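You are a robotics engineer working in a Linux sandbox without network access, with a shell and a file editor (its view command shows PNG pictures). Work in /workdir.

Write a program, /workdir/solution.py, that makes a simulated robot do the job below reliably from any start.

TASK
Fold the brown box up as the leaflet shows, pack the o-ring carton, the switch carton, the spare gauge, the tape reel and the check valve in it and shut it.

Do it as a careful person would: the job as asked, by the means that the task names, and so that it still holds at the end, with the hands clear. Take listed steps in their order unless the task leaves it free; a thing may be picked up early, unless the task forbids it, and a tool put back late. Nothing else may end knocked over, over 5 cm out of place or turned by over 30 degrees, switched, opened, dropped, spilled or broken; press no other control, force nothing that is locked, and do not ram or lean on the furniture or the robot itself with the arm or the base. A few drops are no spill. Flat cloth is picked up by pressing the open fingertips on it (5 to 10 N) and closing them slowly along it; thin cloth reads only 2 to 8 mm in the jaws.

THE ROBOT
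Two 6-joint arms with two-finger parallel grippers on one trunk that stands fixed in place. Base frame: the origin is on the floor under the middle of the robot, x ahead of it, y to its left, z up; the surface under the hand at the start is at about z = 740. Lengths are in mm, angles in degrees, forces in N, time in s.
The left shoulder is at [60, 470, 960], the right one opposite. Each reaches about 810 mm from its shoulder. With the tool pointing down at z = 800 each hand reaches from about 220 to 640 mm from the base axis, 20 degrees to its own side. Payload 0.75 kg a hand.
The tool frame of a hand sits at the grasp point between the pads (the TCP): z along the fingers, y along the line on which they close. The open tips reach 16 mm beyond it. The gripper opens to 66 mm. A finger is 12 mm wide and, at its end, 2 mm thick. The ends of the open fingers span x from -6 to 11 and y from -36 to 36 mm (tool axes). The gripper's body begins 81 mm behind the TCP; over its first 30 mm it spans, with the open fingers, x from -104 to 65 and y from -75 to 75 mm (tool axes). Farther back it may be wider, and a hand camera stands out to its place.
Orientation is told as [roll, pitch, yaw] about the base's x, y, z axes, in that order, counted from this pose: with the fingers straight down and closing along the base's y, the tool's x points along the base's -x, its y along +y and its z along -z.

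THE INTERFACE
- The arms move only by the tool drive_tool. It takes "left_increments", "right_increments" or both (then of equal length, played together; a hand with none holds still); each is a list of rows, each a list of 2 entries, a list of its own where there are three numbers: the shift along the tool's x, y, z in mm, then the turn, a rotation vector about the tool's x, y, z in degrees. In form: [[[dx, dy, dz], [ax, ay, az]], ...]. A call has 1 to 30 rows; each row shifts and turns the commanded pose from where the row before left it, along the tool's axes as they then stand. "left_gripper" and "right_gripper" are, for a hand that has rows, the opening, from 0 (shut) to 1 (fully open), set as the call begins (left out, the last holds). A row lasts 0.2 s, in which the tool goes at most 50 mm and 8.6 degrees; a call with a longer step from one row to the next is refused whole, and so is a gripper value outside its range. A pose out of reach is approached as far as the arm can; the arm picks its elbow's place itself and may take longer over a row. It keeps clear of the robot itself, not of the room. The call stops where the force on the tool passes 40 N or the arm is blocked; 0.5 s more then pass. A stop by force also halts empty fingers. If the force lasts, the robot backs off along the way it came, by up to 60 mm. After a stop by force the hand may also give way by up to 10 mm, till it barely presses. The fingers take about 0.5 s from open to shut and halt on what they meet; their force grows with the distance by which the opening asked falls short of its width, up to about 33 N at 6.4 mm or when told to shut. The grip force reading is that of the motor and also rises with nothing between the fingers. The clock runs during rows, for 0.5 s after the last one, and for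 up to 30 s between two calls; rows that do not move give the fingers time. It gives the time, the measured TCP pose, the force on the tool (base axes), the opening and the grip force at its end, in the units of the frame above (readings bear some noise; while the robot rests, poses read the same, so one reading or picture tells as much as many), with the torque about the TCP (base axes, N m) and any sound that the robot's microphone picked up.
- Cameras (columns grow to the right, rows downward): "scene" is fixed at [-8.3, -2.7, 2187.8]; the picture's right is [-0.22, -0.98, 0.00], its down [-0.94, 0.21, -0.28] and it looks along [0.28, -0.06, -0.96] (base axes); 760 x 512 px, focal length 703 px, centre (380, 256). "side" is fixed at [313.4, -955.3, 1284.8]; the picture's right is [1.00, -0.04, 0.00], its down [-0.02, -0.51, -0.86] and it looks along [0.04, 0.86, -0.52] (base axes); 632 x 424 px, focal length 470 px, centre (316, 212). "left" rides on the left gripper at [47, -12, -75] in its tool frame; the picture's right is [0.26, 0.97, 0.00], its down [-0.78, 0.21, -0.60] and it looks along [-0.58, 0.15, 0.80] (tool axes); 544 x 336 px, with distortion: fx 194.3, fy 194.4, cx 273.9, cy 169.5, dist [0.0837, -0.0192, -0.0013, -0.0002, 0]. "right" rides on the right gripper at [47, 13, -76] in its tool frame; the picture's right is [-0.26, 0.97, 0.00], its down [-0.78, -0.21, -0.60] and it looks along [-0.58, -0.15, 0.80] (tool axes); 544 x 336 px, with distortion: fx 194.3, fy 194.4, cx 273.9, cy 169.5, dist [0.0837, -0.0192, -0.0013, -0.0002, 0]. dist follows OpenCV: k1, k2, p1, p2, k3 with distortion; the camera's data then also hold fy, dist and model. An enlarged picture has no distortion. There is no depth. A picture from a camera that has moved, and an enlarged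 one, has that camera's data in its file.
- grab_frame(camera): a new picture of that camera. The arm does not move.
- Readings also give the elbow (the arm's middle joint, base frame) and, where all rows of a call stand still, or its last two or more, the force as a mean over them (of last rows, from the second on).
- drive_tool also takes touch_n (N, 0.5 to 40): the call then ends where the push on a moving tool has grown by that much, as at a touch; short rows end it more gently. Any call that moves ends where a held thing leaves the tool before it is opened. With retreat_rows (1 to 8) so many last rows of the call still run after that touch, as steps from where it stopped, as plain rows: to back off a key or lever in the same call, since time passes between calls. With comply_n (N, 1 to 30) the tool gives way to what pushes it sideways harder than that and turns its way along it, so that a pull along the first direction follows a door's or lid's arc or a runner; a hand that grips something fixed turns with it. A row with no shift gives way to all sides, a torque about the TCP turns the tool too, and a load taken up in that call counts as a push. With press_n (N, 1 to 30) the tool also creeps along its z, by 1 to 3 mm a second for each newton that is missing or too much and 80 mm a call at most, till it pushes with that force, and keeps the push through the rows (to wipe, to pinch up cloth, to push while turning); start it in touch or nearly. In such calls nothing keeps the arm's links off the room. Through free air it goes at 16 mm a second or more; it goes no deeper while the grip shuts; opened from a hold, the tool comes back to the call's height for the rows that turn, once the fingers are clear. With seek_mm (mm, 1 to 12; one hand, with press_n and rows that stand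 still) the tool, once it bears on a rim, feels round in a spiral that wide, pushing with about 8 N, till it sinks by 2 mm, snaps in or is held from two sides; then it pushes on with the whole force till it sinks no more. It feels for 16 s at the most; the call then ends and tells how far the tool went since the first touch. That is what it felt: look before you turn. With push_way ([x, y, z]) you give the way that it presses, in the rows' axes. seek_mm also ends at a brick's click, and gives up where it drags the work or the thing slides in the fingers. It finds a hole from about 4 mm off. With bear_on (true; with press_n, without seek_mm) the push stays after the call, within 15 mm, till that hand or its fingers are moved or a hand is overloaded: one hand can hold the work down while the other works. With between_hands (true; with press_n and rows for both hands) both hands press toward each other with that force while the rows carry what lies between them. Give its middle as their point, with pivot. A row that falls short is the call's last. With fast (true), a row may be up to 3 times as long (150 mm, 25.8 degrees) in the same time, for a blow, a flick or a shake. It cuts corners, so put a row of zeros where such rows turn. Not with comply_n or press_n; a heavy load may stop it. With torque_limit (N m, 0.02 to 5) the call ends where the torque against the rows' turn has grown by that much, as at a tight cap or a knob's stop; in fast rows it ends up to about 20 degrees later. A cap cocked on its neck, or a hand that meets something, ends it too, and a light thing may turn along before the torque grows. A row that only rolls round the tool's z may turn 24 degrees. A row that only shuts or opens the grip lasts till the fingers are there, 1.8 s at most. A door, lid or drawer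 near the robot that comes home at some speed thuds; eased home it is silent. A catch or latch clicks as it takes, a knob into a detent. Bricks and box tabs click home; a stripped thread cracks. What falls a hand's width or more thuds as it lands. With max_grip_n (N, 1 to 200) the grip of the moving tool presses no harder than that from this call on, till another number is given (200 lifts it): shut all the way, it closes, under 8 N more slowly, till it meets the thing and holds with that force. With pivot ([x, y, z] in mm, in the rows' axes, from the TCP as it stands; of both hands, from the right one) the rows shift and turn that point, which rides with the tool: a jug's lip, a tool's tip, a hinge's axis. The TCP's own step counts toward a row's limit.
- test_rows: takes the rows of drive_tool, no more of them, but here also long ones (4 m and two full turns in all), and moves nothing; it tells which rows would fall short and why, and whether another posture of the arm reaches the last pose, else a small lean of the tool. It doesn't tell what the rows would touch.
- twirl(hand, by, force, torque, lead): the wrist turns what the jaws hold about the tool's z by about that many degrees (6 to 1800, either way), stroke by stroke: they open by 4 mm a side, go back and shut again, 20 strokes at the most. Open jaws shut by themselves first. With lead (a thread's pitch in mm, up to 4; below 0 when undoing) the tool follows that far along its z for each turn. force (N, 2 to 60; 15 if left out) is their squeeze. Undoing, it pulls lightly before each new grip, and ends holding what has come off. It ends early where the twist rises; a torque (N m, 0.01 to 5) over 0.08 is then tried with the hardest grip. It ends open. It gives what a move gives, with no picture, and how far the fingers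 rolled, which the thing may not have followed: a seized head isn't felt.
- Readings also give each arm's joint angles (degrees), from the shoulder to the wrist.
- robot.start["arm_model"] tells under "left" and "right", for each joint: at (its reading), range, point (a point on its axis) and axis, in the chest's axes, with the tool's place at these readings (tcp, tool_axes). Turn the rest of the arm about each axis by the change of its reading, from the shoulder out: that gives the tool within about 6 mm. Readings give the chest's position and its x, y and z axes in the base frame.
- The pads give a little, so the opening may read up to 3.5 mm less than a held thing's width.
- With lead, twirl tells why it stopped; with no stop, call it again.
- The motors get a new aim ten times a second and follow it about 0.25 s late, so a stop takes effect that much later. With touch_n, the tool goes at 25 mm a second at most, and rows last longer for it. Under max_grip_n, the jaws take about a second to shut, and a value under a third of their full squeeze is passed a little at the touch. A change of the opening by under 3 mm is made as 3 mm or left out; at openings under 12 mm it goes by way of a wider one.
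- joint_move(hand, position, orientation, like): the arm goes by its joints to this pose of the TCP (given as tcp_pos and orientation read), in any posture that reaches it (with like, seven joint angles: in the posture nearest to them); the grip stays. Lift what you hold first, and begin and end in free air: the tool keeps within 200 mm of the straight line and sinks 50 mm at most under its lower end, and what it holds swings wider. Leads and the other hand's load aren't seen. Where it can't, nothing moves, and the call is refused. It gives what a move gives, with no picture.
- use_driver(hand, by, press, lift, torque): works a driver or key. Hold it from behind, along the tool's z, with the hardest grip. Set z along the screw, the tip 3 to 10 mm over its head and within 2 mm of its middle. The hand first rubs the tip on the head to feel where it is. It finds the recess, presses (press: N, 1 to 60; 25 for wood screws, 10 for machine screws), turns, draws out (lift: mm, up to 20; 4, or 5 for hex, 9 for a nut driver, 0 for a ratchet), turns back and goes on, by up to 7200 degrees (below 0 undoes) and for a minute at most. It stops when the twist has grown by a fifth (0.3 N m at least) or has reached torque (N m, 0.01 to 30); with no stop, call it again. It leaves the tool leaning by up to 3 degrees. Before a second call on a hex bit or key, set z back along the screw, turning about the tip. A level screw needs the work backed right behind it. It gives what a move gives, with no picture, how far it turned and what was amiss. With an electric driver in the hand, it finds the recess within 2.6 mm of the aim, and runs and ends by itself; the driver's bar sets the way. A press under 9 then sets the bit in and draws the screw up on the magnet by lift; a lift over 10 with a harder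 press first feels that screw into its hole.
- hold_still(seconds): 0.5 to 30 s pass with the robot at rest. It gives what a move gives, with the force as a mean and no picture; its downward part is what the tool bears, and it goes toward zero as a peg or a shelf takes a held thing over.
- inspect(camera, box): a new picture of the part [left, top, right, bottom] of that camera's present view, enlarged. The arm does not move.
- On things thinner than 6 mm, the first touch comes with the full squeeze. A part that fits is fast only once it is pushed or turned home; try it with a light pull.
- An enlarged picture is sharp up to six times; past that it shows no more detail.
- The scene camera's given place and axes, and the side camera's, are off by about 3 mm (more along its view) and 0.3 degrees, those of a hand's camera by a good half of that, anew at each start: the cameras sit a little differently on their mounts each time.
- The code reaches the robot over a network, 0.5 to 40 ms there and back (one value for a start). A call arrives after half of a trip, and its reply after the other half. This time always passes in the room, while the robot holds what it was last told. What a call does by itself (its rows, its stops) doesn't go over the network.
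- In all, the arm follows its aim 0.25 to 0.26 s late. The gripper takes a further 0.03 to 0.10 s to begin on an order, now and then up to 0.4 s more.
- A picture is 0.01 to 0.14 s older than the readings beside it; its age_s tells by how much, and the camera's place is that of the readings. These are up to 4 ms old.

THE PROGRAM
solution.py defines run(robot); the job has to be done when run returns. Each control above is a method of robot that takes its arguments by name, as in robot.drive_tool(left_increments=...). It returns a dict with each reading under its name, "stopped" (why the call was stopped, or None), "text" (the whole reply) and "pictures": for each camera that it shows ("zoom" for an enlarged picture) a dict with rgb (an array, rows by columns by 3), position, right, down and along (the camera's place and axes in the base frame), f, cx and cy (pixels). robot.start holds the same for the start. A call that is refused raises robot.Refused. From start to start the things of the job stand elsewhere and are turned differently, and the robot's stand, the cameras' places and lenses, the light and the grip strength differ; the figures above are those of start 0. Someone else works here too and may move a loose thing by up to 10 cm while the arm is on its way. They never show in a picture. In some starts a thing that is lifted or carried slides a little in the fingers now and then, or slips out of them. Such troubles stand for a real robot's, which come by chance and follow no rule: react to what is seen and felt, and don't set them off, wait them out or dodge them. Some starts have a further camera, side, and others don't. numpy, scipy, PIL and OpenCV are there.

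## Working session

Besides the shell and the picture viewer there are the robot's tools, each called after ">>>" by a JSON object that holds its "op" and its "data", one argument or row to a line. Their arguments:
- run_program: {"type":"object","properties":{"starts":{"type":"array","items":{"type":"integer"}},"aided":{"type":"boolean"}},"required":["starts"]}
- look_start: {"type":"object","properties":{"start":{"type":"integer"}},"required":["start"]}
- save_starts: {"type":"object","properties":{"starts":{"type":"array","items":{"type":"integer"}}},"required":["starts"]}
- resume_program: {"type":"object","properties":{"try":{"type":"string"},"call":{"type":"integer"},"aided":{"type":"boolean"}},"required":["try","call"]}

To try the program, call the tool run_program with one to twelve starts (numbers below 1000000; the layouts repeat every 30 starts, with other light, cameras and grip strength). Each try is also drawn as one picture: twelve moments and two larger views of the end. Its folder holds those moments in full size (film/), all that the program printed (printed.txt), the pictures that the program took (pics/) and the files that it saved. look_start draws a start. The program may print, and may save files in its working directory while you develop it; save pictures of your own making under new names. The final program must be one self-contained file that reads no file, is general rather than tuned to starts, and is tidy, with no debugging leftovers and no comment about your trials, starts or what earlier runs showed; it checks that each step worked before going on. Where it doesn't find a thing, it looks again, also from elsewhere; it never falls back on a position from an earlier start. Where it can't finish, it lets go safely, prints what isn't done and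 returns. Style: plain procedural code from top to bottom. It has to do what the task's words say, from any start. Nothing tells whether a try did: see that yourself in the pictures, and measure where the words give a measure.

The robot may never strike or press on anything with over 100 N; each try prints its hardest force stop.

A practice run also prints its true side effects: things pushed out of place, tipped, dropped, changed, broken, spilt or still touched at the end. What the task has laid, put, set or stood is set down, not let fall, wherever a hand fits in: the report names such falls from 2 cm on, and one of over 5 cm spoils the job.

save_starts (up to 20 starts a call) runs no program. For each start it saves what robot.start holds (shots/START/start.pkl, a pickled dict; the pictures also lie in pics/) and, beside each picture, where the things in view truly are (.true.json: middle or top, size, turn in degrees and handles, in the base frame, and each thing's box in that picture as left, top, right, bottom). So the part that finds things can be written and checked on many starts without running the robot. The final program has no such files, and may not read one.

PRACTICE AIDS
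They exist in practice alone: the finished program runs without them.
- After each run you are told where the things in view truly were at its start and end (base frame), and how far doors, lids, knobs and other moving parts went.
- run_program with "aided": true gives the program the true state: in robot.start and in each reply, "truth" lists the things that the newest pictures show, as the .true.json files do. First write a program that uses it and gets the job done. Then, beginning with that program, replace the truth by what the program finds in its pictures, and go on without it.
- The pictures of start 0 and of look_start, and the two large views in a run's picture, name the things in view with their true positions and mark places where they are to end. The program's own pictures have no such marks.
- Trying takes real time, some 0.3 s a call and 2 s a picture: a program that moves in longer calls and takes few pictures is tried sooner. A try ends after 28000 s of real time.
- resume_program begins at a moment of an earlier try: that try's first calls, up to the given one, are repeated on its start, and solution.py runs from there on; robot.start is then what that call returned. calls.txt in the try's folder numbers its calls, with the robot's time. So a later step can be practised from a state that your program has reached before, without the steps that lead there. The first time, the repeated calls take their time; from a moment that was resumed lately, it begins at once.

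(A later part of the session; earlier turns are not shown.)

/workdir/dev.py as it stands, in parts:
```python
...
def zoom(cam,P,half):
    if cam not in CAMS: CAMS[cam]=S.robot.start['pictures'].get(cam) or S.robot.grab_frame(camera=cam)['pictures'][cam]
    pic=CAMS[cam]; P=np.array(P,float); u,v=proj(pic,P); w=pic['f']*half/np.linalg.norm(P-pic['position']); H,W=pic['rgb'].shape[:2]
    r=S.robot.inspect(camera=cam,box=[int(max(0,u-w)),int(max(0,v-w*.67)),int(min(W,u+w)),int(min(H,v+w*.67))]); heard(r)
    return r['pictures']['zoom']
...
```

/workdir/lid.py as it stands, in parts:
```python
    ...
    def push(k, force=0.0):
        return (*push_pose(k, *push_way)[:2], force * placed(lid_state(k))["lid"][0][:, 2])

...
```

>>> {"op": "run_program", "data": {
  "starts": [0,4,7,8,13,17],
  "aided": true
}}

```text
start 0: the program ran to its end; ended at 168 s after 85 calls; force stops 0; side effects: none; picture: runs/060_start0/film.png
truly, at the start (base frame, mm): brown box middle [333.0, 23.0, 741.0], turned -176.0 degrees; o-ring carton middle [360.0, 293.0, 750.0], turned -36.0 degrees; brown box inside top [334.0, 21.0, 743.0], turned -176.0 degrees; switch carton middle [650.0, -234.0, 750.0], turned 8.0 degrees; spare gauge middle [391.0, -499.0, 751.0], turned -63.0 degrees; tape reel middle [291.0, 381.0, 748.0], turned -154.0 degrees; check valve middle [244.0, -366.0, 750.0], turned -82.0 degrees; brown box lid middle [349.0, -198.0, 741.0], turned to 0.0 degrees (shut 90.0, open 0.0); brown box back wall middle [342.0, -90.0, 741.0], turned to -0.0 degrees (shut 90.0, open 0.0); brown box right lid wing middle [232.0, -210.0, 741.0], turned to 0.0 degrees (shut 90.0, open 0.0); brown box right back ear middle [214.0, -98.0, 741.0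], turned to 0.0 degrees (shut 90.0, open 0.0); brown box right side middle [206.0, 14.0, 741.0], turned to 0.0 degrees (shut 90.0, open 0.0); brown box front wall middle [325.0, 136.0, 741.0], turned to -0.0 degrees (shut 90.0, open 0.0); brown box right front ear middle [198.0, 126.0, 741.0], turned to -0.0 degrees (shut 90.0, open 0.0); brown box wall top middle [323.0, 166.0, 741.0], turned to -0.0 degrees (shut 90.0, open 0.0); brown box lid flap middle [357.0, -301.0, 741.0], turned to 0.0 degrees (shut 90.0, open 0.0)
truly, at the end (base frame, mm): brown box middle [387.0, 101.0, 742.0], turned -179.0 degrees; o-ring carton middle [363.0, 321.0, 750.0], turned -4.0 degrees; brown box inside top [387.0, 99.0, 743.0], turned -179.0 degrees; switch carton middle [650.0, -234.0, 750.0], turned 8.0 degrees; spare gauge middle [391.0, -499.0, 751.0], turned -63.0 degrees; tape reel middle [291.0, 381.0, 748.0], turned -154.0 degrees; check valve middle [244.0, -366.0, 750.0], turned -82.0 degrees; brown box left lid wing middle [508.0, -122.0, 742.0], turned to 0.1 degrees (shut 90.0, open 0.0); brown box lid middle [391.0, -121.0, 741.0], turned to 0.0 degrees (shut 90.0, open 0.0); brown box lid flap middle [392.0, -224.0, 742.0], turned to 0.2 degrees (shut 90.0, open 0.0); brown box left back ear middle [517.0, -10.0, 742.0], turned to 0.0 degrees (shut 90.0, open 0.0); brown box back wall middle [389.0, -13.0, 742.0], turned to -0.0 degrees (shut 90.0, open 0.0); brown box right lid wing middle [273.0, -126.0, 742.0], turned to 0.3 degrees (shut 90.0, open 0.0); brown box left side middle [515.0, 103.0, 742.0], turned to 0.1 degrees (shut 90.0, open 0.0); brown box right back ear middle [261.0, -14.0, 742.0], turned to 0.1 degrees (shut 90.0, open 0.0); box leaflet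 middle [730.0, 72.0, 873.0], turned -81.0 degrees
truly, parts that move: brown box lid turns from 90 (shut) to 0 (open) degrees: 0 at the start, 0 to 0 on the way, 0 at the end; brown box back wall turns from 90 (shut) to 0 (open) degrees: -0 at the start, -0 to -0 on the way, -0 at the end; brown box right lid wing turns from 90 (shut) to 0 (open) degrees: 0 at the start, 0 to 0.3 on the way, 0.3 at the end; brown box right back ear turns from 90 (shut) to 0 (open) degrees: 0 at the start, 0 to 0.1 on the way, 0.1 at the end; brown box right side turns from 90 (shut) to 0 (open) degrees: 0 at the start, 0 to 0.1 on the way, 0.1 at the end; brown box front wall turns from 90 (shut) to 0 (open) degrees: -0 at the start, -0 to 0.1 on the way, 0.1 at the end; brown box right front ear turns from 90 (shut) to 0 (open) degrees: -0 at the start, -0 to 0.1 on the way, 0.1 at the end; brown box wall top turns from 90 (shut) to 0 (open) degrees: -0 at the start, -0 to -0 on the way, 0 at the end
 170 [-0.   0.1  0.   0.1  0.1  0. ] err [11.  -0.3 -0.2] 
   probe above look06 read [-6.7  7.9 59.2  4.7] seen [-6.7  8.6 59.3  5.4] angle 0.4
   above l d [ 0.3  2.3 -1.2] rot [0.1 0.2 0.3] F [-0.2  0.5 -2. ] w 66.0 0.1 |  box [ 392.  102.  741. -179.]
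   probe pressed look07 read [-6.3  3.1 59.3  0.4] seen [-6.4  3.4 59.2  0.8] angle 0.5
   pressed l d [0.5 1.2 0.3] rot [ 0.  -0.3  0.4] F [ 4.1 -1.1 19.1] w 65.7 0.0 |  box [ 392.  102.  742. -179.]
   probe shut look08 read [-6.   3.3 52.4  0.9] seen [-6.5  3.8 51.9  1.4] angle 0.5
   shut l d [0.3 1.  0.4] rot [ 0.  -0.3  0.2] F [ 5.  -2.7 10.1] w 58.5 9.8 |  box [ 393.  102.  741. -180.]
   roll 3 l d [0.  2.  0.2] rot [-0.3  0.4  0.6] F [ 6.6 -2.3  7.9] w 57.0 10.1 | S-=6 box [ 392.  101.  741. -179.]
   roll 6 l d [-5.7  2.4 -1.6] rot [-0.2  1.5  0.9] F [-0.2 -0.3  7.1] w 35.7 0.4 | S-=0 box [ 390.  101.  742. -179.]
   roll 9 l d [-6.8  2.4 -2.5] rot [-0.5  1.9  1. ] F [ 3.  -1.8  8.3] w 29.7 0.1 |  box [ 391.  101.  742. -179.]
rolled l d [-5.6  4.7 -8.1] rot [-1.8  2.2  2.8] F [ 3.4 -1.9  1.6] w 29.4 0.0 |  box [ 389.  100.  741. -178.]
look09 s 452 [] err [11.4  0.4  0.4] 
look10 s 441 [] err [11.3  0.4  0.4] 
pinch wing- 0.93 right [45, 0, -1]
look11 r 170 [-0.  -0.   0.   0.   0.2  0.1] err [11.2  0.4  0.4] 
   probe above look12 read [-5.2 10.6 52.6  7.5] seen [-5.3 11.1 52.5  7.9] angle 0.7
   above r d [ 1.6 -1.2  1.6] rot [ 0.1  0.2 -0.2] F [-3.  -1.4 -0.8] w 57.9 0.0 |  box [ 387.   99.  741. -178.]
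   probe pressed look13 read [-3.6  3.8 54.2  1.3] seen [-3.8  3.8 54.   1.3] angle 0.5
   pressed r d [ 3.2 -1.5  1. ] rot [-0.  -0.5 -0.1] F [-1.5  1.1 19.1] w 57.9 0.0 |  box [ 387.   99.  742. -178.]
   probe shut look14 read [-3.2  3.7 43.5  1.9] seen [-3.4  3.7 43.4  1.8] angle 0.7
   shut r d [ 1.5 -1.4  1.1] rot [-0.1 -0.7  0. ] F [ 3.8  2.9 10. ] w 46.8 9.6 | 
   roll 3 r d [ 2.9 -2.6  1.1] rot [ 0.4 -0.3 -0.4] F [5.4 2.5 8.6] w 46.2 9.8 | W-=6 box [ 388.   99.  742. -178.]
   roll 6 r d [ 1.5 -3.2  0.9] rot [ 0.6  0.1 -0.7] F [7.3 4.  8.4] w 46.2 9.4 | W-=9 box [ 388.  100.  742. -179.]
   roll 9 r d [ 1.2 -3.7  0.8] rot [ 0.7  0.1 -0.9] F [6.4 3.4 9.5] w 45.9 9.3 | W-=12 box [ 388.  100.  741. -179.]
rolled r d [-1.5 -3.9 -2.8] rot [ 2.2  1.7 -3.2] F [1.5 0.5 4.3] w 29.7 0.0 | W-=0 box [ 389.   99.  742. -179.]
TIME {'joint_move': (9, 8, 0), 'drive_tool': (50, 221, 610), 'grab_frames': (3, 7, 0), 'inspects': (3, 3, 0), 'grab_framel': (10, 12, 0), 'grab_framer': (10, 11, 0)} cpu 10

start 4: the program ran to its end; ended at 165 s after 85 calls; force stops 0; side effects: none; picture: runs/060_start4/film.png
truly, at the start (base frame, mm): brown box middle [456.0, -91.0, 741.0], turned 13.0 degrees; o-ring carton middle [393.0, 314.0, 750.0], turned 174.0 degrees; brown box inside top [455.0, -90.0, 743.0], turned 13.0 degrees; switch carton middle [631.0, -283.0, 750.0], turned -103.0 degrees; spare gauge middle [431.0, -486.0, 751.0], turned -89.0 degrees; tape reel middle [401.0, 428.0, 748.0], turned -18.0 degrees; check valve middle [556.0, -348.0, 750.0], turned 71.0 degrees; brown box wall top middle [487.0, -231.0, 741.0], turned to -0.0 degrees (shut 90.0, open 0.0); brown box inner wall middle [493.0, -260.0, 741.0], turned to -0.0 degrees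 (shut 90.0, open 0.0); brown box front wall middle [480.0, -202.0, 741.0], turned to -0.0 degrees (shut 90.0, open 0.0); brown box left front ear middle [355.0, -229.0, 741.0], turned to -0.0 degrees (shut 90.0, open 0.0); brown box left lid wing middle [292.0, 102.0, 741.0], turned to 0.0 degrees (shut 90.0, open 0.0); brown box lid middle [407.0, 125.0, 741.0], turned to 0.0 degrees (shut 90.0, open 0.0); brown box left back ear middle [306.0, -10.0, 741.0], turned to 0.0 degrees (shut 90.0, open 0.0); brown box back wall middle [431.0, 19.0, 741.0], turned to -0.0 degrees (shut 90.0, open 0.0); brown box left side middle [330.0, -119.0, 741.0], turned to 0.0 degrees (shut 90.0, open 0.0)
truly, at the end (base frame, mm): brown box middle [397.0, -110.0, 742.0], turned 8.0 degrees; o-ring carton middle [393.0, 314.0, 750.0], turned 174.0 degrees; brown box inside top [397.0, -108.0, 743.0], turned 8.0 degrees; switch carton middle [631.0, -283.0, 750.0], turned -103.0 degrees; spare gauge middle [431.0, -486.0, 751.0], turned -89.0 degrees; tape reel middle [401.0, 428.0, 748.0], turned -18.0 degrees; check valve middle [556.0, -348.0, 750.0], turned 71.0 degrees; brown box right lid wing middle [482.0, 129.0, 742.0], turned to 1.3 degrees (shut 90.0, open 0.0); brown box lid middle [366.0, 109.0, 741.0], turned to 0.0 degrees (shut 90.0, open 0.0); brown box right back ear middle [508.0, 19.0, 742.0], turned to 0.1 degrees (shut 90.0, open 0.0); brown box lid flap middle [351.0, 211.0, 742.0], turned to 0.2 degrees (shut 90.0, open 0.0); brown box back wall middle [381.0, 2.0, 742.0], turned to -0.0 degrees (shut 90.0, open 0.0); brown box left lid wing middle [249.0, 96.0, 742.0], turned to 0.2 degrees (shut 90.0, open 0.0); brown box right side middle [524.0, -92.0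, 742.0], turned to 0.1 degrees (shut 90.0, open 0.0); brown box left back ear middle [255.0, -17.0, 742.0], turned to 0.0 degrees (shut 90.0, open 0.0); box leaflet middle [754.0, 81.0, 873.0], turned -102.0 degrees
truly, parts that move: brown box wall top turns from 90 (shut) to 0 (open) degrees: -0 at the start, -0 to -0 on the way, -0 at the end; brown box inner wall turns from 90 (shut) to 0 (open) degrees: -0 at the start, -0 to -0 on the way, -0 at the end; brown box front wall turns from 90 (shut) to 0 (open) degrees: -0 at the start, -0 to 0.3 on the way, 0.2 at the end; brown box left front ear turns from 90 (shut) to 0 (open) degrees: -0 at the start, -0 to -0 on the way, 0 at the end; brown box left lid wing turns from 90 (shut) to 0 (open) degrees: 0 at the start, 0 to 0.2 on the way, 0.2 at the end; brown box lid turns from 90 (shut) to 0 (open) degrees: 0 at the start, 0 to 0 on the way, 0 at the end; brown box left back ear turns from 90 (shut) to 0 (open) degrees: 0 at the start, 0 to 0 on the way, 0 at the end; brown box back wall turns from 90 (shut) to 0 (open) degrees: -0 at the start, -0.1 to -0 on the way, -0 at the end
ll 48
pinch side+ 2.23 right [70, 0, -1]
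look05 r 200 [-0.   0.   0.   0.   0.1  0.1] err [ 2.7 -2.3  0.2] 
   probe above look06 read [-7.3 10.1 58.2  6.9] seen [-6.9 10.3 58.5  6.9] angle 0.1
   above r d [-0.5 -0.3  1. ] rot [ 0.1  0.2 -0.2] F [-5.8 -3.9  0.6] w 65.5 0.1 |  box [ 408. -107.  741.    8.]
   probe pressed look07 read [-6.8  3.1 58.5  0.2] seen [-6.7  3.3 58.5  0.5] angle 0.3
   pressed r d [-0.2  0.4  0.1] rot [-0.3 -0.1 -0. ] F [ 3.9  2.7 17.9] w 65.3 0.1 | 
   probe shut look08 read [-1.5  3.4 46.2  1.5] seen [ 4.2  3.6 52.   1.8] angle 1.2
   shut r d [-0.3 -1.9  0.8] rot [-0.4 -0.4  0. ] F [5.4 3.4 8.5] w 47.8 10.4 | S+=1 box [ 403. -107.  742.    7.]
   roll 3 r d [ 1.9 -4.   0.6] rot [ 0.   0.4 -0.8] F [7.3 3.6 9.1] w 42.9 9.7 | S+=5 box [ 398. -107.  742.    6.]
   roll 6 r d [ 1.6 -4.3  1. ] rot [ 0.1  0.6 -1. ] F [7.5 3.5 8.3] w 42.9 10.1 | S+=8 box [ 398. -106.  741.    6.]
   roll 9 r d [-3.4 -5.  -1.7] rot [-0.3  1.5 -1. ] F [ 1.4 -0.7 11.9] w 30.2 0.8 | S+=0 box [ 398. -106.  742.    6.]
rolled r d [-0.6 -5.3 -3.7] rot [ 1.3  1.3 -2.9] F [1.4 0.1 4.7] w 29.6 0.0 | 
look09 s 453 [] err [ 3.4 -2.3  0.2] 
look10 s 455 [] err [ 3.4 -2.3  0.2] 
pinch wing+ 0.24 left [-20, 0, 1]
look11 l 171 [-0.  -0.1 -0.   0.1  0.4  0.2] err [ 3.1 -2.3  0.2] 
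   probe above look12 read [-8.3  6.6 49.8  3.3] seen [-8.1  7.2 50.   3.9] angle 0.9
   above l d [-1.6  1.  -2.5] rot [-0.   0.3  0.2] F [ 3.7 -2.5 -0.9] w 58.2 0.1 |  box [ 395. -105.  742.    5.]
   probe pressed look13 read [-7.1  4.3 50.5  1.4] seen [-7.6  4.3 50.1  1.5] angle 0.8
   pressed l d [-0.7  1.8  1.3] rot [-0.2 -0.1  0.1] F [-0.2  0.9 21.5] w 57.7 0.0 | 
   probe shut look14 read [-2.6  4.4 43.7  2.1] seen [-2.7  4.5 43.6  2.3] angle 1.3
   shut l d [1.6 2.5 1.6] rot [-0.3 -0.2  0.6] F [ 3.5 -0.8 10.2] w 46.3 11.7 |  box [ 396. -105.  742.    6.]
   roll 3 l d [2.1 3.5 0.9] rot [-1.2  0.4  1.3] F [ 6.7 -3.2  9.7] w 46.0 10.5 | W+=6 box [ 397. -105.  742.    6.]
   roll 6 l d [1.6 3.8 1. ] rot [-1.3  0.8  1.3] F [ 7.3 -2.7  8.9] w 46.0 10.1 | W+=9 box [ 397. -106.  742.    6.]
   roll 9 l d [0.5 3.7 0.6] rot [-1.4  1.3  1.8] F [ 6.2 -2.1  9.2] w 46.0 9.9 | W+=12 box [ 398. -106.  742.    7.]
rolled l d [-3.7  4.4 -3.2] rot [-1.6  1.9  3.3] F [-0.6  2.  15.3] w 28.1 0.0 | W+=1 box [ 399. -107.  742.    8.]
TIME {'joint_move': (9, 9, 0), 'drive_tool': (50, 215, 609), 'grab_frames': (3, 7, 0), 'inspects': (3, 3, 0), 'grab_framel': (10, 11, 0), 'grab_framer': (10, 10, 0)} cpu 10

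start 7: the program ran to its end; ended at 164 s after 84 calls; force stops 0; side effects: none; picture: runs/060_start7/film.png
truly, at the start (base frame, mm): brown box middle [440.0, -68.0, 741.0], turned -3.0 degrees; o-ring carton middle [449.0, 460.0, 750.0], turned -163.0 degrees; brown box inside top [440.0, -66.0, 743.0], turned -3.0 degrees; switch carton middle [427.0, -452.0, 750.0], turned -115.0 degrees; spare gauge middle [295.0, -337.0, 751.0], turned 46.0 degrees; tape reel middle [330.0, 330.0, 748.0], turned 68.0 degrees; check valve middle [662.0, -264.0, 750.0], turned 117.0 degrees; brown box inner wall middle [432.0, -240.0, 741.0], turned to -0.0 degrees (shut 90.0, open 0.0); brown box wall top middle [433.0, -211.0, 741.0], turned to -0.0 degrees (shut 90.0, open 0.0); brown box front wall middle [435.0, -181.0, 741.0], turned to -0.0 degrees (shut 90.0, open 0.0); brown box left front ear middle [307.0, -174.0, 741.0], turned to -0.0 degrees (shut 90.0, open 0.0); brown box left back ear middle [318.0, 51.0, 741.0], turned to 0.0 degrees (shut 90.0, open 0.0); brown box left lid wing middle [334.0, 163.0, 741.0], turned to 0.0 degrees (shut 90.0, open 0.0); brown box right front ear middle [563.0, -187.0, 741.0], turned to -0.0 degrees (shut 90.0, open 0.0); brown box left side middle [312.0, -61.0, 741.0], turned to 0.0 degrees (shut 90.0, open 0.0); brown box back wall middle [446.0, 45.0, 741.0], turned to -0.0 degrees (shut 90.0, open 0.0)
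truly, at the end (base frame, mm): brown box middle [401.0, -104.0, 742.0], turned 1.0 degrees; o-ring carton middle [449.0, 460.0, 750.0], turned -163.0 degrees; brown box inside top [401.0, -102.0, 743.0], turned 1.0 degrees; switch carton middle [427.0, -452.0, 750.0], turned -115.0 degrees; spare gauge middle [295.0, -337.0, 751.0], turned 46.0 degrees; tape reel middle [330.0, 330.0, 748.0], turned 68.0 degrees; check valve middle [662.0, -264.0, 750.0], turned 117.0 degrees; brown box right lid wing middle [514.0, 123.0, 742.0], turned to 0.1 degrees (shut 90.0, open 0.0); brown box lid middle [396.0, 117.0, 741.0], turned to 0.0 degrees (shut 90.0, open 0.0); brown box lid flap middle [394.0, 221.0, 742.0], turned to 0.2 degrees (shut 90.0, open 0.0); brown box right back ear middle [526.0, 11.0, 742.0], turned to 0.0 degrees (shut 90.0, open 0.0); brown box back wall middle [398.0, 9.0, 742.0], turned to -0.0 degrees (shut 90.0, open 0.0); brown box left lid wing middle [279.0, 119.0, 742.0], turned to 0.2 degrees (shut 90.0, open 0.0); brown box right side middle [529.0, -101.0, 742.0], turned to 0.0 degrees (shut 90.0, open 0.0); box leaflet middle [755.0, 17.0, 873.0], turned -94.0 degrees; brown box left back ear middle [270.0, 6.0, 742.0], turned to 0.1 degrees (shut 90.0, open 0.0)
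truly, parts that move: brown box inner wall turns from 90 (shut) to 0 (open) degrees: -0 at the start, -0 to -0 on the way, -0 at the end; brown box wall top turns from 90 (shut) to 0 (open) degrees: -0 at the start, -0 to -0 on the way, -0 at the end; brown box front wall turns from 90 (shut) to 0 (open) degrees: -0 at the start, -0 to 0.1 on the way, 0.1 at the end; brown box left front ear turns from 90 (shut) to 0 (open) degrees: -0 at the start, -0 to -0 on the way, 0 at the end; brown box left back ear turns from 90 (shut) to 0 (open) degrees: 0 at the start, 0 to 0.1 on the way, 0.1 at the end; brown box left lid wing turns from 90 (shut) to 0 (open) degrees: 0 at the start, 0 to 0.2 on the way, 0.2 at the end; brown box right front ear turns from 90 (shut) to 0 (open) degrees: -0 at the start, -0 to -0 on the way, 0 at the end; brown box left side turns from 90 (shut) to 0 (open) degrees: 0 at the start, 0 to 0 on the way, 0 at the end

pinch side+ 0.89 right [70, 0, -1]
look05 r 201 [-0.  -0.  -0.   0.   0.2  0. ] err [-3.4 -5.  -1.2] 
   probe above look06 read [-7.3  6.7 58.7  3.4] seen [-7.2  6.8 58.7  3.5] angle 0.2
   above r d [-0.3 -1.5 -2.5] rot [ 0.2  0.3 -0.2] F [ 5.5  3.6 -1.7] w 66.0 0.0 |  box [ 411. -104.  741.    1.]
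   probe pressed look07 read [-6.4  2.7 59.6 -0.1] seen [-6.6  3.3 59.4  0.5] angle 0.1
   pressed r d [ 0.6 -1.  -0.2] rot [ 0.3 -0.1 -0.2] F [ 0.5  1.6 19.4] w 66.0 0.0 |  box [ 411. -105.  742.    1.]
   probe shut look08 read [-5.7  3.  53.8  0.6] seen [-6.6  3.4 52.9  1. ] angle 0.7
   shut r d [ 1.1 -1.2  0.1] rot [ 0.2 -0.3 -0.1] F [ 4.8  3.  11.5] w 59.5 11.1 |  box [ 412. -105.  741.    1.]
   roll 3 r d [-1.1 -3.7 -0.2] rot [ 0.6  0.4 -0.8] F [3.4 0.8 9.5] w 50.6 10.7 | S+=5 box [ 407. -105.  742.   -1.]
   roll 6 r d [-1.  -3.8 -0.6] rot [ 0.7  0.7 -0.9] F [6.1 3.2 9.5] w 50.4 10.6 | S+=7
   roll 9 r d [-1.4 -4.  -1.2] rot [ 0.7  1.4 -1.2] F [ 7.1  2.4 10.5] w 50.4 11.2 | S+=10 box [ 407. -104.  741.   -1.]
rolled r d [-5.9 -4.5 -8.4] rot [ 1.8  2.2 -2. ] F [2.6 1.3 5.1] w 29.0 0.0 | S+=0 box [ 408. -104.  742.   -1.]
look09 s 450 [] err [-3.6 -3.9 -0.4] 
look10 s 451 [] err [-3.6 -3.9 -0.4] 
pinch wing+ 1.22 left [-45, 0, 1]
look11 l 171 [ 0.1 -0.  -0.  -0.2  0.   0.2] err [-3.  -3.3 -0.6] 
   probe above look12 read [-6.1  9.2 51.9  6.3] seen [-6.3  9.5 51.8  6.5] angle 0.8
   above l d [0.7 0.8 0.2] rot [-0.2 -0.   0.2] F [ 0.1  0.1 -1.1] w 58.1 0.1 |  box [ 405. -103.  741.   -2.]
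   probe pressed look13 read [-4.8  3.3 53.2  0.9] seen [-4.9  3.7 53.1  1.3] angle 0.7
   pressed l d [2.1 1.1 0.6] rot [-0.3 -0.5  0.2] F [ 3.2 -2.6 20.1] w 58.1 0.1 |  box [ 405. -103.  742.   -2.]
   probe shut look14 read [-0.1  3.8 43.   2.3] seen [ 0.8  4.3 44.   2.8] angle 2.0
   shut l d [2.8 1.6 1.4] rot [-0.2 -0.9  0.1] F [ 5.1 -3.   9.5] w 43.2 11.2 | W+=1
   roll 3 l d [3.6 3.8 0.7] rot [-0.6  0.1  1.1] F [ 7.4 -2.9  9.1] w 40.6 10.1 | W+=6 box [ 405. -103.  742.    0.]
   roll 6 l d [1.8 4.6 0.9] rot [-1.   0.4  1.2] F [ 6.7 -2.3  8.9] w 40.6 11.0 | W+=9 box [ 404. -102.  742.    0.]
   roll 9 l d [1.1 4.7 1.1] rot [-1.   0.8  1.3] F [ 6.4 -3.   8.8] w 40.6 10.8 | W+=11
rolled l d [-1.7  5.1 -1.2] rot [-2.3  1.7  2.8] F [ 2.3 -0.4  5.2] w 29.3 0.0 | W+=0 box [ 403. -102.  742.    0.]
TIME {'joint_move': (9, 8, 0), 'drive_tool': (49, 204, 613), 'grab_frames': (3, 5, 0), 'inspects': (3, 3, 0), 'grab_framel': (10, 11, 0), 'grab_framer': (10, 10, 0)} cpu 10

start 8: the program ran to its end; ended at 166 s after 84 calls; force stops 0; side effects: none; picture: runs/060_start8/film.png
truly, at the start (base frame, mm): brown box middle [410.0, 28.0, 741.0], turned -167.0 degrees; o-ring carton middle [480.0, 500.0, 750.0], turned -36.0 degrees; brown box inside top [411.0, 27.0, 743.0], turned -167.0 degrees; switch carton middle [404.0, -388.0, 750.0], turned -22.0 degrees; spare gauge middle [311.0, -356.0, 751.0], turned -140.0 degrees; tape reel middle [558.0, 318.0, 748.0], turned -5.0 degrees; check valve middle [713.0, -228.0, 750.0], turned 176.0 degrees; brown box right lid wing middle [347.0, -217.0, 741.0], turned to 0.0 degrees (shut 90.0, open 0.0); brown box lid middle [460.0, -187.0, 741.0], turned to 0.0 degrees (shut 90.0, open 0.0);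 brown box front wall middle [385.0, 139.0, 741.0], turned to -0.0 degrees (shut 90.0, open 0.0); brown box right back ear middle [311.0, -110.0, 741.0], turned to 0.0 degrees (shut 90.0, open 0.0); brown box wall top middle [378.0, 168.0, 741.0], turned to -0.0 degrees (shut 90.0, open 0.0); brown box right front ear middle [260.0, 109.0, 741.0], turned to -0.0 degrees (shut 90.0, open 0.0); brown box inner wall middle [371.0, 196.0, 741.0], turned to -0.0 degrees (shut 90.0, open 0.0); brown box back wall middle [436.0, -82.0, 741.0], turned to -0.0 degrees (shut 90.0, open 0.0); brown box lid flap middle [484.0, -288.0, 741.0], turned to 0.0 degrees (shut 90.0, open 0.0)
truly, at the end (base frame, mm): brown box middle [406.0, 103.0, 742.0], turned -177.0 degrees; o-ring carton middle [480.0, 500.0, 750.0], turned -36.0 degrees; brown box inside top [406.0, 102.0, 743.0], turned -177.0 degrees; switch carton middle [404.0, -388.0, 750.0], turned -22.0 degrees; spare gauge middle [311.0, -356.0, 751.0], turned -140.0 degrees; tape reel middle [558.0, 318.0, 748.0], turned -5.0 degrees; check valve middle [713.0, -228.0, 750.0], turned 176.0 degrees; brown box left lid wing middle [535.0, -115.0, 742.0], turned to 0.1 degrees (shut 90.0, open 0.0); brown box lid middle [418.0, -118.0, 741.0], turned to 0.0 degrees (shut 90.0, open 0.0); brown box lid flap middle [423.0, -221.0, 742.0], turned to 0.3 degrees (shut 90.0, open 0.0); brown box left back ear middle [540.0, -2.0, 742.0], turned to 0.2 degrees (shut 90.0, open 0.0); brown box back wall middle [412.0, -10.0, 742.0], turned to -0.0 degrees (shut 90.0, open 0.0); brown box right lid wing middle [300.0, -127.0, 742.0], turned to 0.2 degrees (shut 90.0, open 0.0); brown box left side middle [534.0, 110.0, 742.0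], turned to 0.1 degrees (shut 90.0, open 0.0); brown box right back ear middle [284.0, -16.0, 742.0], turned to 0.1 degrees (shut 90.0, open 0.0); brown box right side middle [278.0, 97.0, 742.0], turned to 0.1 degrees (shut 90.0, open 0.0)
truly, parts that move: brown box right lid wing turns from 90 (shut) to 0 (open) degrees: 0 at the start, 0 to 0.2 on the way, 0.2 at the end; brown box lid turns from 90 (shut) to 0 (open) degrees: 0 at the start, 0 to 0 on the way, 0 at the end; brown box front wall turns from 90 (shut) to 0 (open) degrees: -0 at the start, -0 to 0.1 on the way, 0.1 at the end; brown box right back ear turns from 90 (shut) to 0 (open) degrees: 0 at the start, 0 to 0.1 on the way, 0.1 at the end; brown box wall top turns from 90 (shut) to 0 (open) degrees: -0 at the start, -0 to -0 on the way, 0 at the end; brown box right front ear turns from 90 (shut) to 0 (open) degrees: -0 at the start, -0 to -0 on the way, 0 at the end; brown box inner wall turns from 90 (shut) to 0 (open) degrees: -0 at the start, -0 to -0 on the way, -0 at the end; brown box back wall turns from 90 (shut) to 0 (open) degrees: -0 at the start, -0 to -0 on the way, -0 at the end
-0.   0.1  0.1] err [-6.4 -0.6  0.3] 
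   probe above look06 read [-6.3  7.9 59.7  5.3] seen [-6.3  8.1 59.6  5.5] angle 0.5
   above l d [ 0.8 -0.9 -0.9] rot [-0.1 -0.4  0.1] F [ 3.2 -2.  -0.9] w 66.0 0.1 |  box [ 413.  106.  741. -178.]
   probe pressed look07 read [-5.9  2.8 59.4  0.4] seen [-6.2  3.6 59.1  1.3] angle 0.6
   pressed l d [ 0.8 -0.7  0.1] rot [-0.  -0.6  0.1] F [ 2.4 -1.4 18. ] w 65.4 0.1 |  box [ 413.  106.  742. -178.]
   probe shut look08 read [-5.2  3.3 50.8  1.1] seen [-3.7  3.6 52.4  1.4] angle 0.6
   shut l d [-0.1 -0.   0.6] rot [ 0.4 -0.3 -0. ] F [ 3.1 -1.9 11. ] w 56.1 10.1 |  box [ 412.  106.  742. -177.]
   roll 3 l d [0.9 0.7 0.2] rot [-0.4 -0.   0.4] F [ 7.  -3.4 10.3] w 55.8 10.0 | S-=6 box [ 411.  106.  741. -177.]
   roll 6 l d [-0.1  1.3  0.2] rot [-0.6  0.2  0.7] F [ 7.6 -3.6  9.6] w 54.9 9.8 | S-=8 box [ 410.  106.  741. -177.]
   roll 9 l d [-0.8  2.1  0. ] rot [-0.9  0.6  1. ] F [ 6.1 -2.   9.6] w 54.2 10.2 | S-=11 box [ 410.  105.  741. -176.]
rolled l d [-6.   1.8 -6.1] rot [-1.8  1.9  1.9] F [ 1.7 -0.9  5.1] w 29.1 0.2 | S-=0 box [ 411.  106.  741. -176.]
look09 s 474 [] err [-6.4 -0.4  0.2] 
look10 s 471 [] err [-6.4 -0.4  0.2] 
pinch wing- 1.96 right [45, 4, -1]
look11 r 188 [ 0.1 -0.2 -0.1 -0.3  0.2  0.5] err [-6.2 -1.8  0.3] 
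   probe above look12 read [-5.9 11.7 52.6  8.9] seen [-5.7 11.9 52.8  9. ] angle 0.8
   above r d [ 1.1 -0.   2.4] rot [ 0.2 -0.2  0.4] F [ 4.8  3.1 -1.6] w 58.6 0.1 |  box [ 409.  104.  742. -176.]
   probe pressed look13 read [-6.7  2.  51.8 -0.2] seen [-6.5  3.1 52.   0.8] angle 0.8
   pressed r d [ 0.5 -1.8 -0.9] rot [-1.4 -0.8  1.1] F [ 2.7  4.7 18.9] w 58.6 0.2 | 
   probe shut look14 read [-5.2  2.8 41.6  1.1] seen [-2.3  3.5 44.5  1.7] angle 0.7
   shut r d [-0.2 -4.4 -0.1] rot [-2.  -0.9  1.3] F [2.4 2.7 9.4] w 46.8 8.8 |  box [ 408.  102.  742. -176.]
   roll 3 r d [ 1.4 -5.1 -0.4] rot [-1.2 -0.3  0.8] F [6.9 3.7 8.8] w 44.3 10.1 | W-=6 box [ 407.  102.  742. -176.]
   roll 6 r d [ 1.  -5.4 -0.4] rot [-1.   0.1  0.5] F [7.  3.7 9.9] w 44.0 9.8 | W-=9 box [ 407.  102.  742. -177.]
   roll 9 r d [ 0.1 -5.9 -0.5] rot [-0.8  0.3  0.1] F [4.9 2.6 9.9] w 43.7 9.4 | W-=12 box [ 407.  101.  741. -177.]
rolled r d [-0.6 -4.4 -2.5] rot [ 0.8  1.  -2.2] F [ 0.2 -0.1  5.4] w 29.4 0.0 | W-=0 box [ 408.  101.  742. -176.]
TIME {'joint_move': (9, 9, 0), 'drive_tool': (49, 205, 609), 'grab_frames': (3, 8, 0), 'inspects': (3, 3, 0), 'grab_framel': (10, 11, 0), 'grab_framer': (10, 11, 0)} cpu 10

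start 13: the program ran to its end; ended at 165 s after 83 calls; force stops 0; side effects: none; picture: runs/060_start13/film.png
truly, at the start (base frame, mm): brown box middle [369.0, 112.0, 741.0], turned 176.0 degrees; o-ring carton middle [516.0, 391.0, 750.0], turned 110.0 degrees; brown box inside top [369.0, 110.0, 743.0], turned 176.0 degrees; switch carton middle [407.0, -316.0, 750.0], turned -80.0 degrees; spare gauge middle [224.0, -210.0, 751.0], turned 139.0 degrees; tape reel middle [424.0, 425.0, 748.0], turned 162.0 degrees; check valve middle [380.0, -427.0, 750.0], turned 49.0 degrees; brown box front wall middle [376.0, 225.0, 741.0], turned to -0.0 degrees (shut 90.0, open 0.0); brown box wall top middle [378.0, 255.0, 741.0], turned to -0.0 degrees (shut 90.0, open 0.0); brown box inner wall middle [380.0, 284.0, 741.0], turned to -0.0 degrees (shut 90.0, open 0.0); brown box lid middle [355.0, -109.0, 741.0], turned to 0.0 degrees (shut 90.0, open 0.0); brown box right front ear middle [248.0, 232.0, 741.0], turned to -0.0 degrees (shut 90.0, open 0.0); brown box lid flap middle [348.0, -212.0, 741.0], turned to 0.0 degrees (shut 90.0, open 0.0); brown box right lid wing middle [237.0, -105.0, 741.0], turned to 0.0 degrees (shut 90.0, open 0.0); brown box left front ear middle [504.0, 216.0, 741.0], turned to -0.0 degrees (shut 90.0, open 0.0); brown box back wall middle [362.0, -1.0, 741.0], turned to -0.0 degrees (shut 90.0, open 0.0)
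truly, at the end (base frame, mm): brown box middle [406.0, 109.0, 742.0], turned 179.0 degrees; o-ring carton middle [516.0, 391.0, 750.0], turned 110.0 degrees; brown box inside top [406.0, 107.0, 743.0], turned 179.0 degrees; switch carton middle [407.0, -316.0, 750.0], turned -80.0 degrees; spare gauge middle [224.0, -210.0, 751.0], turned 139.0 degrees; tape reel middle [424.0, 425.0, 748.0], turned 162.0 degrees; check valve middle [380.0, -427.0, 750.0], turned 49.0 degrees; brown box left lid wing middle [518.0, -118.0, 742.0], turned to 0.3 degrees (shut 90.0, open 0.0); brown box lid middle [401.0, -112.0, 741.0], turned to 0.0 degrees (shut 90.0, open 0.0); brown box lid flap middle [398.0, -216.0, 742.0], turned to 0.2 degrees (shut 90.0, open 0.0); brown box left back ear middle [532.0, -7.0, 742.0], turned to 0.0 degrees (shut 90.0, open 0.0); brown box back wall middle [404.0, -4.0, 742.0], turned to -0.0 degrees (shut 90.0, open 0.0); box leaflet middle [729.0, -66.0, 873.0], turned -100.0 degrees; brown box right lid wing middle [283.0, -113.0, 742.0], turned to 0.2 degrees (shut 90.0, open 0.0); brown box left side middle [534.0, 106.0, 742.0], turned to 0.1 degrees (shut 90.0, open 0.0); brown box right back ear middle [276.0, 0.0, 742.0], turned to 0.0 degrees (shut 90.0, open 0.0)
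truly, parts that move: brown box front wall turns from 90 (shut) to 0 (open) degrees: -0 at the start, -0 to 0.1 on the way, 0.1 at the end; brown box wall top turns from 90 (shut) to 0 (open) degrees: -0 at the start, -0 to -0 on the way, -0 at the end; brown box inner wall turns from 90 (shut) to 0 (open) degrees: -0 at the start, -0 to -0 on the way, -0 at the end; brown box lid turns from 90 (shut) to 0 (open) degrees: 0 at the start, 0 to 0 on the way, 0 at the end; brown box right front ear turns from 90 (shut) to 0 (open) degrees: -0 at the start, -0 to -0 on the way, 0 at the end; brown box lid flap turns from 90 (shut) to 0 (open) degrees: 0 at the start, 0 to 0.2 on the way, 0.2 at the end; brown box right lid wing turns from 90 (shut) to 0 (open) degrees: 0 at the start, 0 to 0.2 on the way, 0.2 at the end; brown box left front ear turns from 90 (shut) to 0 (open) degrees: -0 at the start, -0 to -0 on the way, 0 at the end
ok03 s 471 [] err [-0.4 -1.4 -0.1] 
look04 s 468 [] err [-0.4 -1.4 -0.1] 
== saved st at call 48
pinch side- 0.98 left [-70, 0, 1]
look05 l 153 [-0.   0.1  0.1  0.1 -0.  -0.1] err [-0.2 -1.5 -0.1] 
   probe above look06 read [-6.8  8.8 58.9  5.9] seen [-6.8  8.6 59.   5.8] angle 0.4
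   above l d [ 0.1 -0.4 -0.2] rot [-0.1 -0.1 -0.1] F [ 0.5 -0.3  1. ] w 65.8 0.0 |  box [408. 110. 742. 179.]
   probe pressed look07 read [-5.7  4.4 59.4  1.7] seen [-6.3  4.5 58.8  1.8] angle 0.4
   pressed l d [ 0.9 -0.2  1.5] rot [-0.2 -0.2  0. ] F [-5.1  3.  21.1] w 65.2 0.2 |  box [408. 110. 741. 179.]
   probe shut look08 read [-4.8  4.5 53.6  2. ] seen [-6.1  4.4 52.3  2. ] angle 0.6
   shut l d [ 1.5 -0.2  1.6] rot [-0.6 -0.2  0.3] F [ 5.7 -2.6 11.4] w 58.5 9.3 |  box [409. 110. 741. 179.]
   roll 3 l d [1.7 1.  1.2] rot [-0.7  0.3  0.9] F [ 7.1 -3.2 10.6] w 58.2 9.9 | S-=6
   roll 6 l d [1.  1.5 1.4] rot [-1.3  0.4  1.2] F [ 7.1 -2.1 10.2] w 58.0 9.9 | S-=9 box [409. 109. 741. 180.]
   roll 9 l d [0.1 2.  1.3] rot [-1.2  0.7  1.6] F [ 4.2 -1.9  8.7] w 57.0 9.6 | S-=11 box [ 408.  109.  741. -180.]
rolled l d [-5.5  2.6 -6.3] rot [-2.   1.9  2.3] F [ 0.2 -0.8  5.2] w 31.5 0.1 | S-=0 box [ 410.  109.  742. -180.]
look09 s 472 [] err [-0.2 -1.6  0.4] 
look10 s 470 [] err [-0.2 -1.6  0.4] 
pinch wing- 0.94 right [45, 0, -1]
look11 r 174 [-0.   0.1  0.   0.1 -0.  -0. ] err [-0.4 -1.1  0.4] 
   probe above look12 read [-7.7  9.3 50.4  6.3] seen [-7.6  9.5 50.5  6.4] angle 0.7
   above r d [-0.9  0.2  0.3] rot [-0.2  0.   0.1] F [ 1.4  1.1 -1.7] w 58.2 0.0 |  box [ 409.  108.  742. -180.]
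   probe pressed look13 read [-6.   3.1 52.   0.6] seen [-5.8  3.5 52.2  1. ] angle 0.6
   pressed r d [0.8 0.6 0.3] rot [ 0.  -0.5  0.1] F [ 5.4  3.  17.4] w 58.0 0.2 | 
   probe shut look14 read [-4.3  3.2 43.1  1.1] seen [-2.8  3.4 44.6  1.3] angle 1.1
   shut r d [ 0.7 -0.1  0.4] rot [-0.2 -0.4  0. ] F [6.  3.4 8. ] w 47.5 8.0 | 
   roll 3 r d [ 0.4 -1.6  0.1] rot [ 0.2  0.2 -0.6] F [7.7 3.9 8.3] w 45.8 9.4 | W-=6
   roll 6 r d [-0.9 -2.1  0.2] rot [ 0.7  0.4 -0.8] F [6.7 2.9 7.9] w 45.8 9.5 | W-=9 box [409. 108. 742. 179.]
   roll 9 r d [-2.7 -3.1 -0.3] rot [ 0.6  1.  -1.3] F [5.1 1.8 9. ] w 42.2 9.8 | W-=11 box [407. 108. 742. 179.]
rolled r d [-5.8 -2.1 -4.4] rot [ 1.6  1.8 -2.1] F [0.6 0.3 5.1] w 29.8 0.1 | W-=0
TIME {'joint_move': (9, 9, 0), 'drive_tool': (48, 218, 605), 'grab_frames': (3, 7, 0), 'inspects': (3, 3, 0), 'grab_framel': (10, 11, 0), 'grab_framer': (10, 12, 0)} cpu 11

start 17: the program ran to its end; ended at 161 s after 79 calls; force stops 0; side effects: none; picture: runs/060_start17/film.png
truly, at the start (base frame, mm): brown box middle [480.0, 164.0, 741.0], turned 179.0 degrees; o-ring carton middle [484.0, 454.0, 750.0], turned -102.0 degrees; brown box inside top [480.0, 162.0, 743.0], turned 179.0 degrees; switch carton middle [330.0, -224.0, 750.0], turned 94.0 degrees; spare gauge middle [416.0, -424.0, 751.0], turned 128.0 degrees; tape reel middle [566.0, 473.0, 748.0], turned -101.0 degrees; check valve middle [666.0, -177.0, 750.0], turned -5.0 degrees; brown box right lid wing middle [356.0, -57.0, 741.0], turned to 0.0 degrees (shut 90.0, open 0.0); brown box right back ear middle [349.0, 55.0, 741.0], turned to 0.0 degrees (shut 90.0, open 0.0); brown box wall top middle [484.0, 307.0, 741.0], turned to -0.0 degrees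 (shut 90.0, open 0.0); brown box inner wall middle [484.0, 337.0, 741.0], turned to -0.0 degrees (shut 90.0, open 0.0); brown box right front ear middle [355.0, 280.0, 741.0], turned to -0.0 degrees (shut 90.0, open 0.0); brown box front wall middle [483.0, 277.0, 741.0], turned to -0.0 degrees (shut 90.0, open 0.0); brown box lid middle [474.0, -57.0, 741.0], turned to 0.0 degrees (shut 90.0, open 0.0); brown box right side middle [352.0, 167.0, 741.0], turned to 0.0 degrees (shut 90.0, open 0.0); brown box lid flap middle [471.0, -161.0, 741.0], turned to 0.0 degrees (shut 90.0, open 0.0)
truly, at the end (base frame, mm): brown box middle [399.0, 115.0, 742.0], turned 180.0 degrees; o-ring carton middle [484.0, 454.0, 750.0], turned -102.0 degrees; brown box inside top [399.0, 114.0, 743.0], turned 180.0 degrees; switch carton middle [298.0, -233.0, 750.0], turned 101.0 degrees; spare gauge middle [416.0, -424.0, 751.0], turned 128.0 degrees; tape reel middle [566.0, 473.0, 748.0], turned -101.0 degrees; check valve middle [666.0, -177.0, 750.0], turned -5.0 degrees; brown box left lid wing middle [514.0, -110.0, 743.0], turned to 3.6 degrees (shut 90.0, open 0.0); brown box lid middle [397.0, -106.0, 741.0], turned to 0.0 degrees (shut 90.0, open 0.0); brown box lid flap middle [396.0, -210.0, 742.0], turned to 0.2 degrees (shut 90.0, open 0.0); brown box left back ear middle [526.0, 2.0, 742.0], turned to 0.2 degrees (shut 90.0, open 0.0); brown box back wall middle [398.0, 2.0, 742.0], turned to -0.0 degrees (shut 90.0, open 0.0); brown box right lid wing middle [279.0, -109.0, 742.0], turned to 0.3 degrees (shut 90.0, open 0.0); brown box left side middle [527.0, 114.0, 742.0], turned to 0.0 degrees (shut 90.0, open 0.0); brown box right back ear middle [270.0,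 4.0, 742.0], turned to 0.0 degrees (shut 90.0, open 0.0); box leaflet middle [781.0, 90.0, 873.0], turned -105.0 degrees
truly, parts that move: brown box right lid wing turns from 90 (shut) to 0 (open) degrees: 0 at the start, 0 to 0.3 on the way, 0.3 at the end; brown box right back ear turns from 90 (shut) to 0 (open) degrees: 0 at the start, 0 to 0.1 on the way, 0 at the end; brown box wall top turns from 90 (shut) to 0 (open) degrees: -0 at the start, -0 to -0 on the way, 0 at the end; brown box inner wall turns from 90 (shut) to 0 (open) degrees: -0 at the start, -0 to -0 on the way, -0 at the end; brown box right front ear turns from 90 (shut) to 0 (open) degrees: -0 at the start, -0 to 0.1 on the way, 0.1 at the end; brown box front wall turns from 90 (shut) to 0 (open) degrees: -0 at the start, -0 to -0 on the way, 0 at the end; brown box lid turns from 90 (shut) to 0 (open) degrees: 0 at the start, 0 to 0 on the way, 0 at the end; brown box right side turns from 90 (shut) to 0 (open) degrees: 0 at the start, 0 to 0.1 on the way, 0.1 at the end
0), 'grab_framer': (6, 7, 0)} cpu 7
offset {'left': array([-2.8, -1. ,  0.7,  8. , -1.3,  1.1]), 'right': array([ 0.2, -0.3,  0.4, -0.7, -1. ,  2.3])} slip {'left': array([-0.9,  0. , -0.4]), 'right': array([-1.8, -1.2,  2.9])}
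drag {'x': 405, 'y': np.float64(110.0), 'yaw': np.float64(180.0)} {'left': ('left', 0, -30, 0, 15, -90), 'right': ('right', 0, 190, 0, 15, -90)}
look03 s 460 [] err [ 1.4 -2.3  0.3] 
look04 s 456 [] err [ 1.5 -2.3  0.3] 
== saved st at call 48
pinch side- 0.95 left [-70, 0, 1]
look05 l 197 [ 0.   0.1  0.1  0.1 -0.1 -0. ] err [ 2.3 -2.4  0.2] 
   probe above look06 read [-6.8 11.4 59.1  8.2] seen [-6.9 11.4 59.   8.3] angle 0.4
   above l d [ 0.2 -0.1  2.3] rot [-0.3  0.2  0.2] F [-0.1 -0.1 -1.7] w 66.0 0.1 |  box [ 412.  116.  742. -180.]
   probe pressed look07 read [-6.2  4.5 59.5  0.8] seen [-6.4  4.5 59.3  1. ] angle 0.4
   pressed l d [ 0.7 -0.3  1.2] rot [-1.5  0.6  1. ] F [-1.6  2.6 17.4] w 65.8 0.2 | 
   probe shut look08 read [ 0.4  3.6 41.5  1. ] seen [11.   3.7 52.1  1.2] angle 0.4
   shut l d [-2.   1.   0.6] rot [-1.8  1.1  1.4] F [ 6.5 -1.4  7.1] w 41.2 5.7 |  box [ 402.  114.  742. -179.]
look09 s 455 [] err [ 2.1 -2.4  0.2] 
look10 s 449 [] err [ 2.  -2.4  0.2] 
pinch wing- 1.24 right [45, 0, -1]
look11 r 178 [-0.   0.   0.   0.1  0.1  0.1] err [ 2.  -2.1  0.3] 
   probe above look12 read [-6.8  9.5 51.7  6.7] seen [-6.8 10.  51.7  7.1] angle 0.5
   above r d [0.2 0.  0.6] rot [-0.  -0.2  0.2] F [-4.1 -2.7  0.9] w 58.6 0.1 |  box [ 399.  113.  742. -178.]
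   probe pressed look13 read [-6.8  3.4 51.5  0.6] seen [-7.3  3.8 51.1  1. ] angle 0.4
   pressed r d [0.2 0.2 0.5] rot [-0.  -0.3  0.1] F [ 3.3  2.2 20.4] w 58.4 0.0 | 
   probe shut look14 read [-6.3  3.7 44.6  1.3] seen [-7.1  4.1 43.8  1.7] angle 0.9
   shut r d [0.4 0.2 0.8] rot [-0.  -0.3  0.2] F [ 5.8  3.5 10.6] w 51.0 10.9 |  box [ 400.  113.  742. -178.]
   roll 3 r d [-0.2 -0.5  0.4] rot [ 0.2  0.4 -0.3] F [7.4 3.  9.9] w 50.8 10.6 | W-=7 box [ 401.  113.  742. -178.]
   roll 6 r d [-0.5 -0.8  0.3] rot [ 0.6  0.8 -0.5] F [ 6.6  2.4 10.6] w 50.6 10.9 | W-=10
   roll 9 r d [-1.2 -1.3 -0.1] rot [ 0.9  0.9 -0.9] F [7.2 3.5 9.5] w 49.2 11.1 | W-=13 box [ 401.  114.  742. -179.]
rolled r d [-5.2 -2.8 -5.6] rot [ 1.9  2.  -2.5] F [0.7 0.6 6.8] w 29.0 0.1 | W-=4 box [ 401.  114.  742. -180.]
TIME {'joint_move': (9, 10, 0), 'drive_tool': (44, 194, 602), 'grab_frames': (3, 8, 0), 'inspects': (3, 4, 0), 'grab_framel': (10, 11, 0), 'grab_framer': (10, 10, 0)} cpu 10
```

```bash
cd /workdir
ls runs/059_start4/pics | grep png | awk '{printf "%s ",$0}' | cut -c1-1500; cat runs/059_start4/pics/$(ls runs/059_start4/pics | grep zoom | grep json | tail -1)
```

```text
000_left.png 000_right.png 000_scene.png 000_side.png 007_scene.png 008_scene.png 009_zoom.png 012_left.png 014_left.png 017_left.png 020_left.png 022_left.png 025_left.png 030_right.png 033_right.png 035_right.png 038_right.png 040_right.png 043_right.png 046_scene.png 047_scene.png 048_zoom.png 049_zoom.png 050_zoom.png 051_zoom.png 053_zoom.png 056_right.png 078_scene.png 080_left.png 098_scene.png 102_right.png 124_scene.png 125_scene.png 138_zoom.png 140_right.png 154_zoom.png 155_zoom.png 156_scene.png 168_zoom.png 171_right.png 184_zoom.png 185_zoom.png 187_right.png 201_zoom.png 202_zoom.png 204_right.png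 218_zoom.png 219_zoom.png 221_right.png 235_zoom.png 236_zoom.png 238_right.png 258_zoom.png 259_zoom.png 260_scene.png 272_zoom.png 275_right.png 288_zoom.png 289_zoom.png 290_scene.png 301_zoom.png 305_left.png 324_zoom.png 325_zoom.png 326_scene.png 337_zoom.png 340_right.png 356_zoom.png 357_zoom.png 359_left.png 375_zoom.png 376_zoom.png 379_left.png 403_zoom.png 404_zoom.png 408_right.png 424_zoom.png 425_zoom.png 428_left.png 445_zoom.png 446_zoom.png 449_left.png 466_zoom.png 467_zoom.png 470_left.png 493_zoom.png 494_zoom.png 496_right.png 509_zoom.png 510_zoom.png 512_right.png 544_zoom.png 545_zoom.png 547_right.png 579_zoom.png 580_zoom.png 582_right.png 607_zoom.png 608_zoom.png 610_right.png 635_zoom.png 636_zoom.png 
{"position": [400.4, -83.5, 1874.2], "right": [-0.9992, 0.0004, -0.0404], "down": [0.0005, 1.0, -0.0025], "along": [0.0404, -0.0026, -0.9992], "f": 1894.7, "cx": 271.3, "cy": 258.3, "age_s": 0.11}
```

```bash
cd /workdir && python3 - <<'E'
import cv2,numpy as np,glob
a=cv2.imread('runs/059_start4/pics/425_zoom.png'); print(a.shape)
z=sorted(glob.glob('runs/059_start15/pics/*zoom.png')); b=cv2.imread(z[-1]); print(z[-1],b.shape)
z=sorted(glob.glob('runs/057_start11/pics/*zoom.png')); print(z)
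out=np.zeros((900,1500,3),np.uint8)
for k,i in enumerate((a,b)):
    i=cv2.resize(i,(750,int(i.shape[0]*750/i.shape[1])),interpolation=cv2.INTER_CUBIC)[:900]; out[:i.shape[0],750*k:750*k+750]=np.clip(i*1.5,0,255)
cv2.imwrite('v/a.png',out[:760])
E
```

```text
(512, 760, 3)
runs/059_start15/pics/581_zoom.png (512, 760, 3)
['runs/057_start11/pics/544_zoom.png', 'runs/057_start11/pics/554_zoom.png', 'runs/057_start11/pics/559_zoom.png', 'runs/057_start11/pics/564_zoom.png', 'runs/057_start11/pics/573_zoom.png', 'runs/057_start11/pics/574_zoom.png', 'runs/057_start11/pics/584_zoom.png', 'runs/057_start11/pics/588_zoom.png', 'runs/057_start11/pics/593_zoom.png', 'runs/057_start11/pics/604_zoom.png', 'runs/057_start11/pics/605_zoom.png', 'runs/057_start11/pics/701_zoom.png']
```

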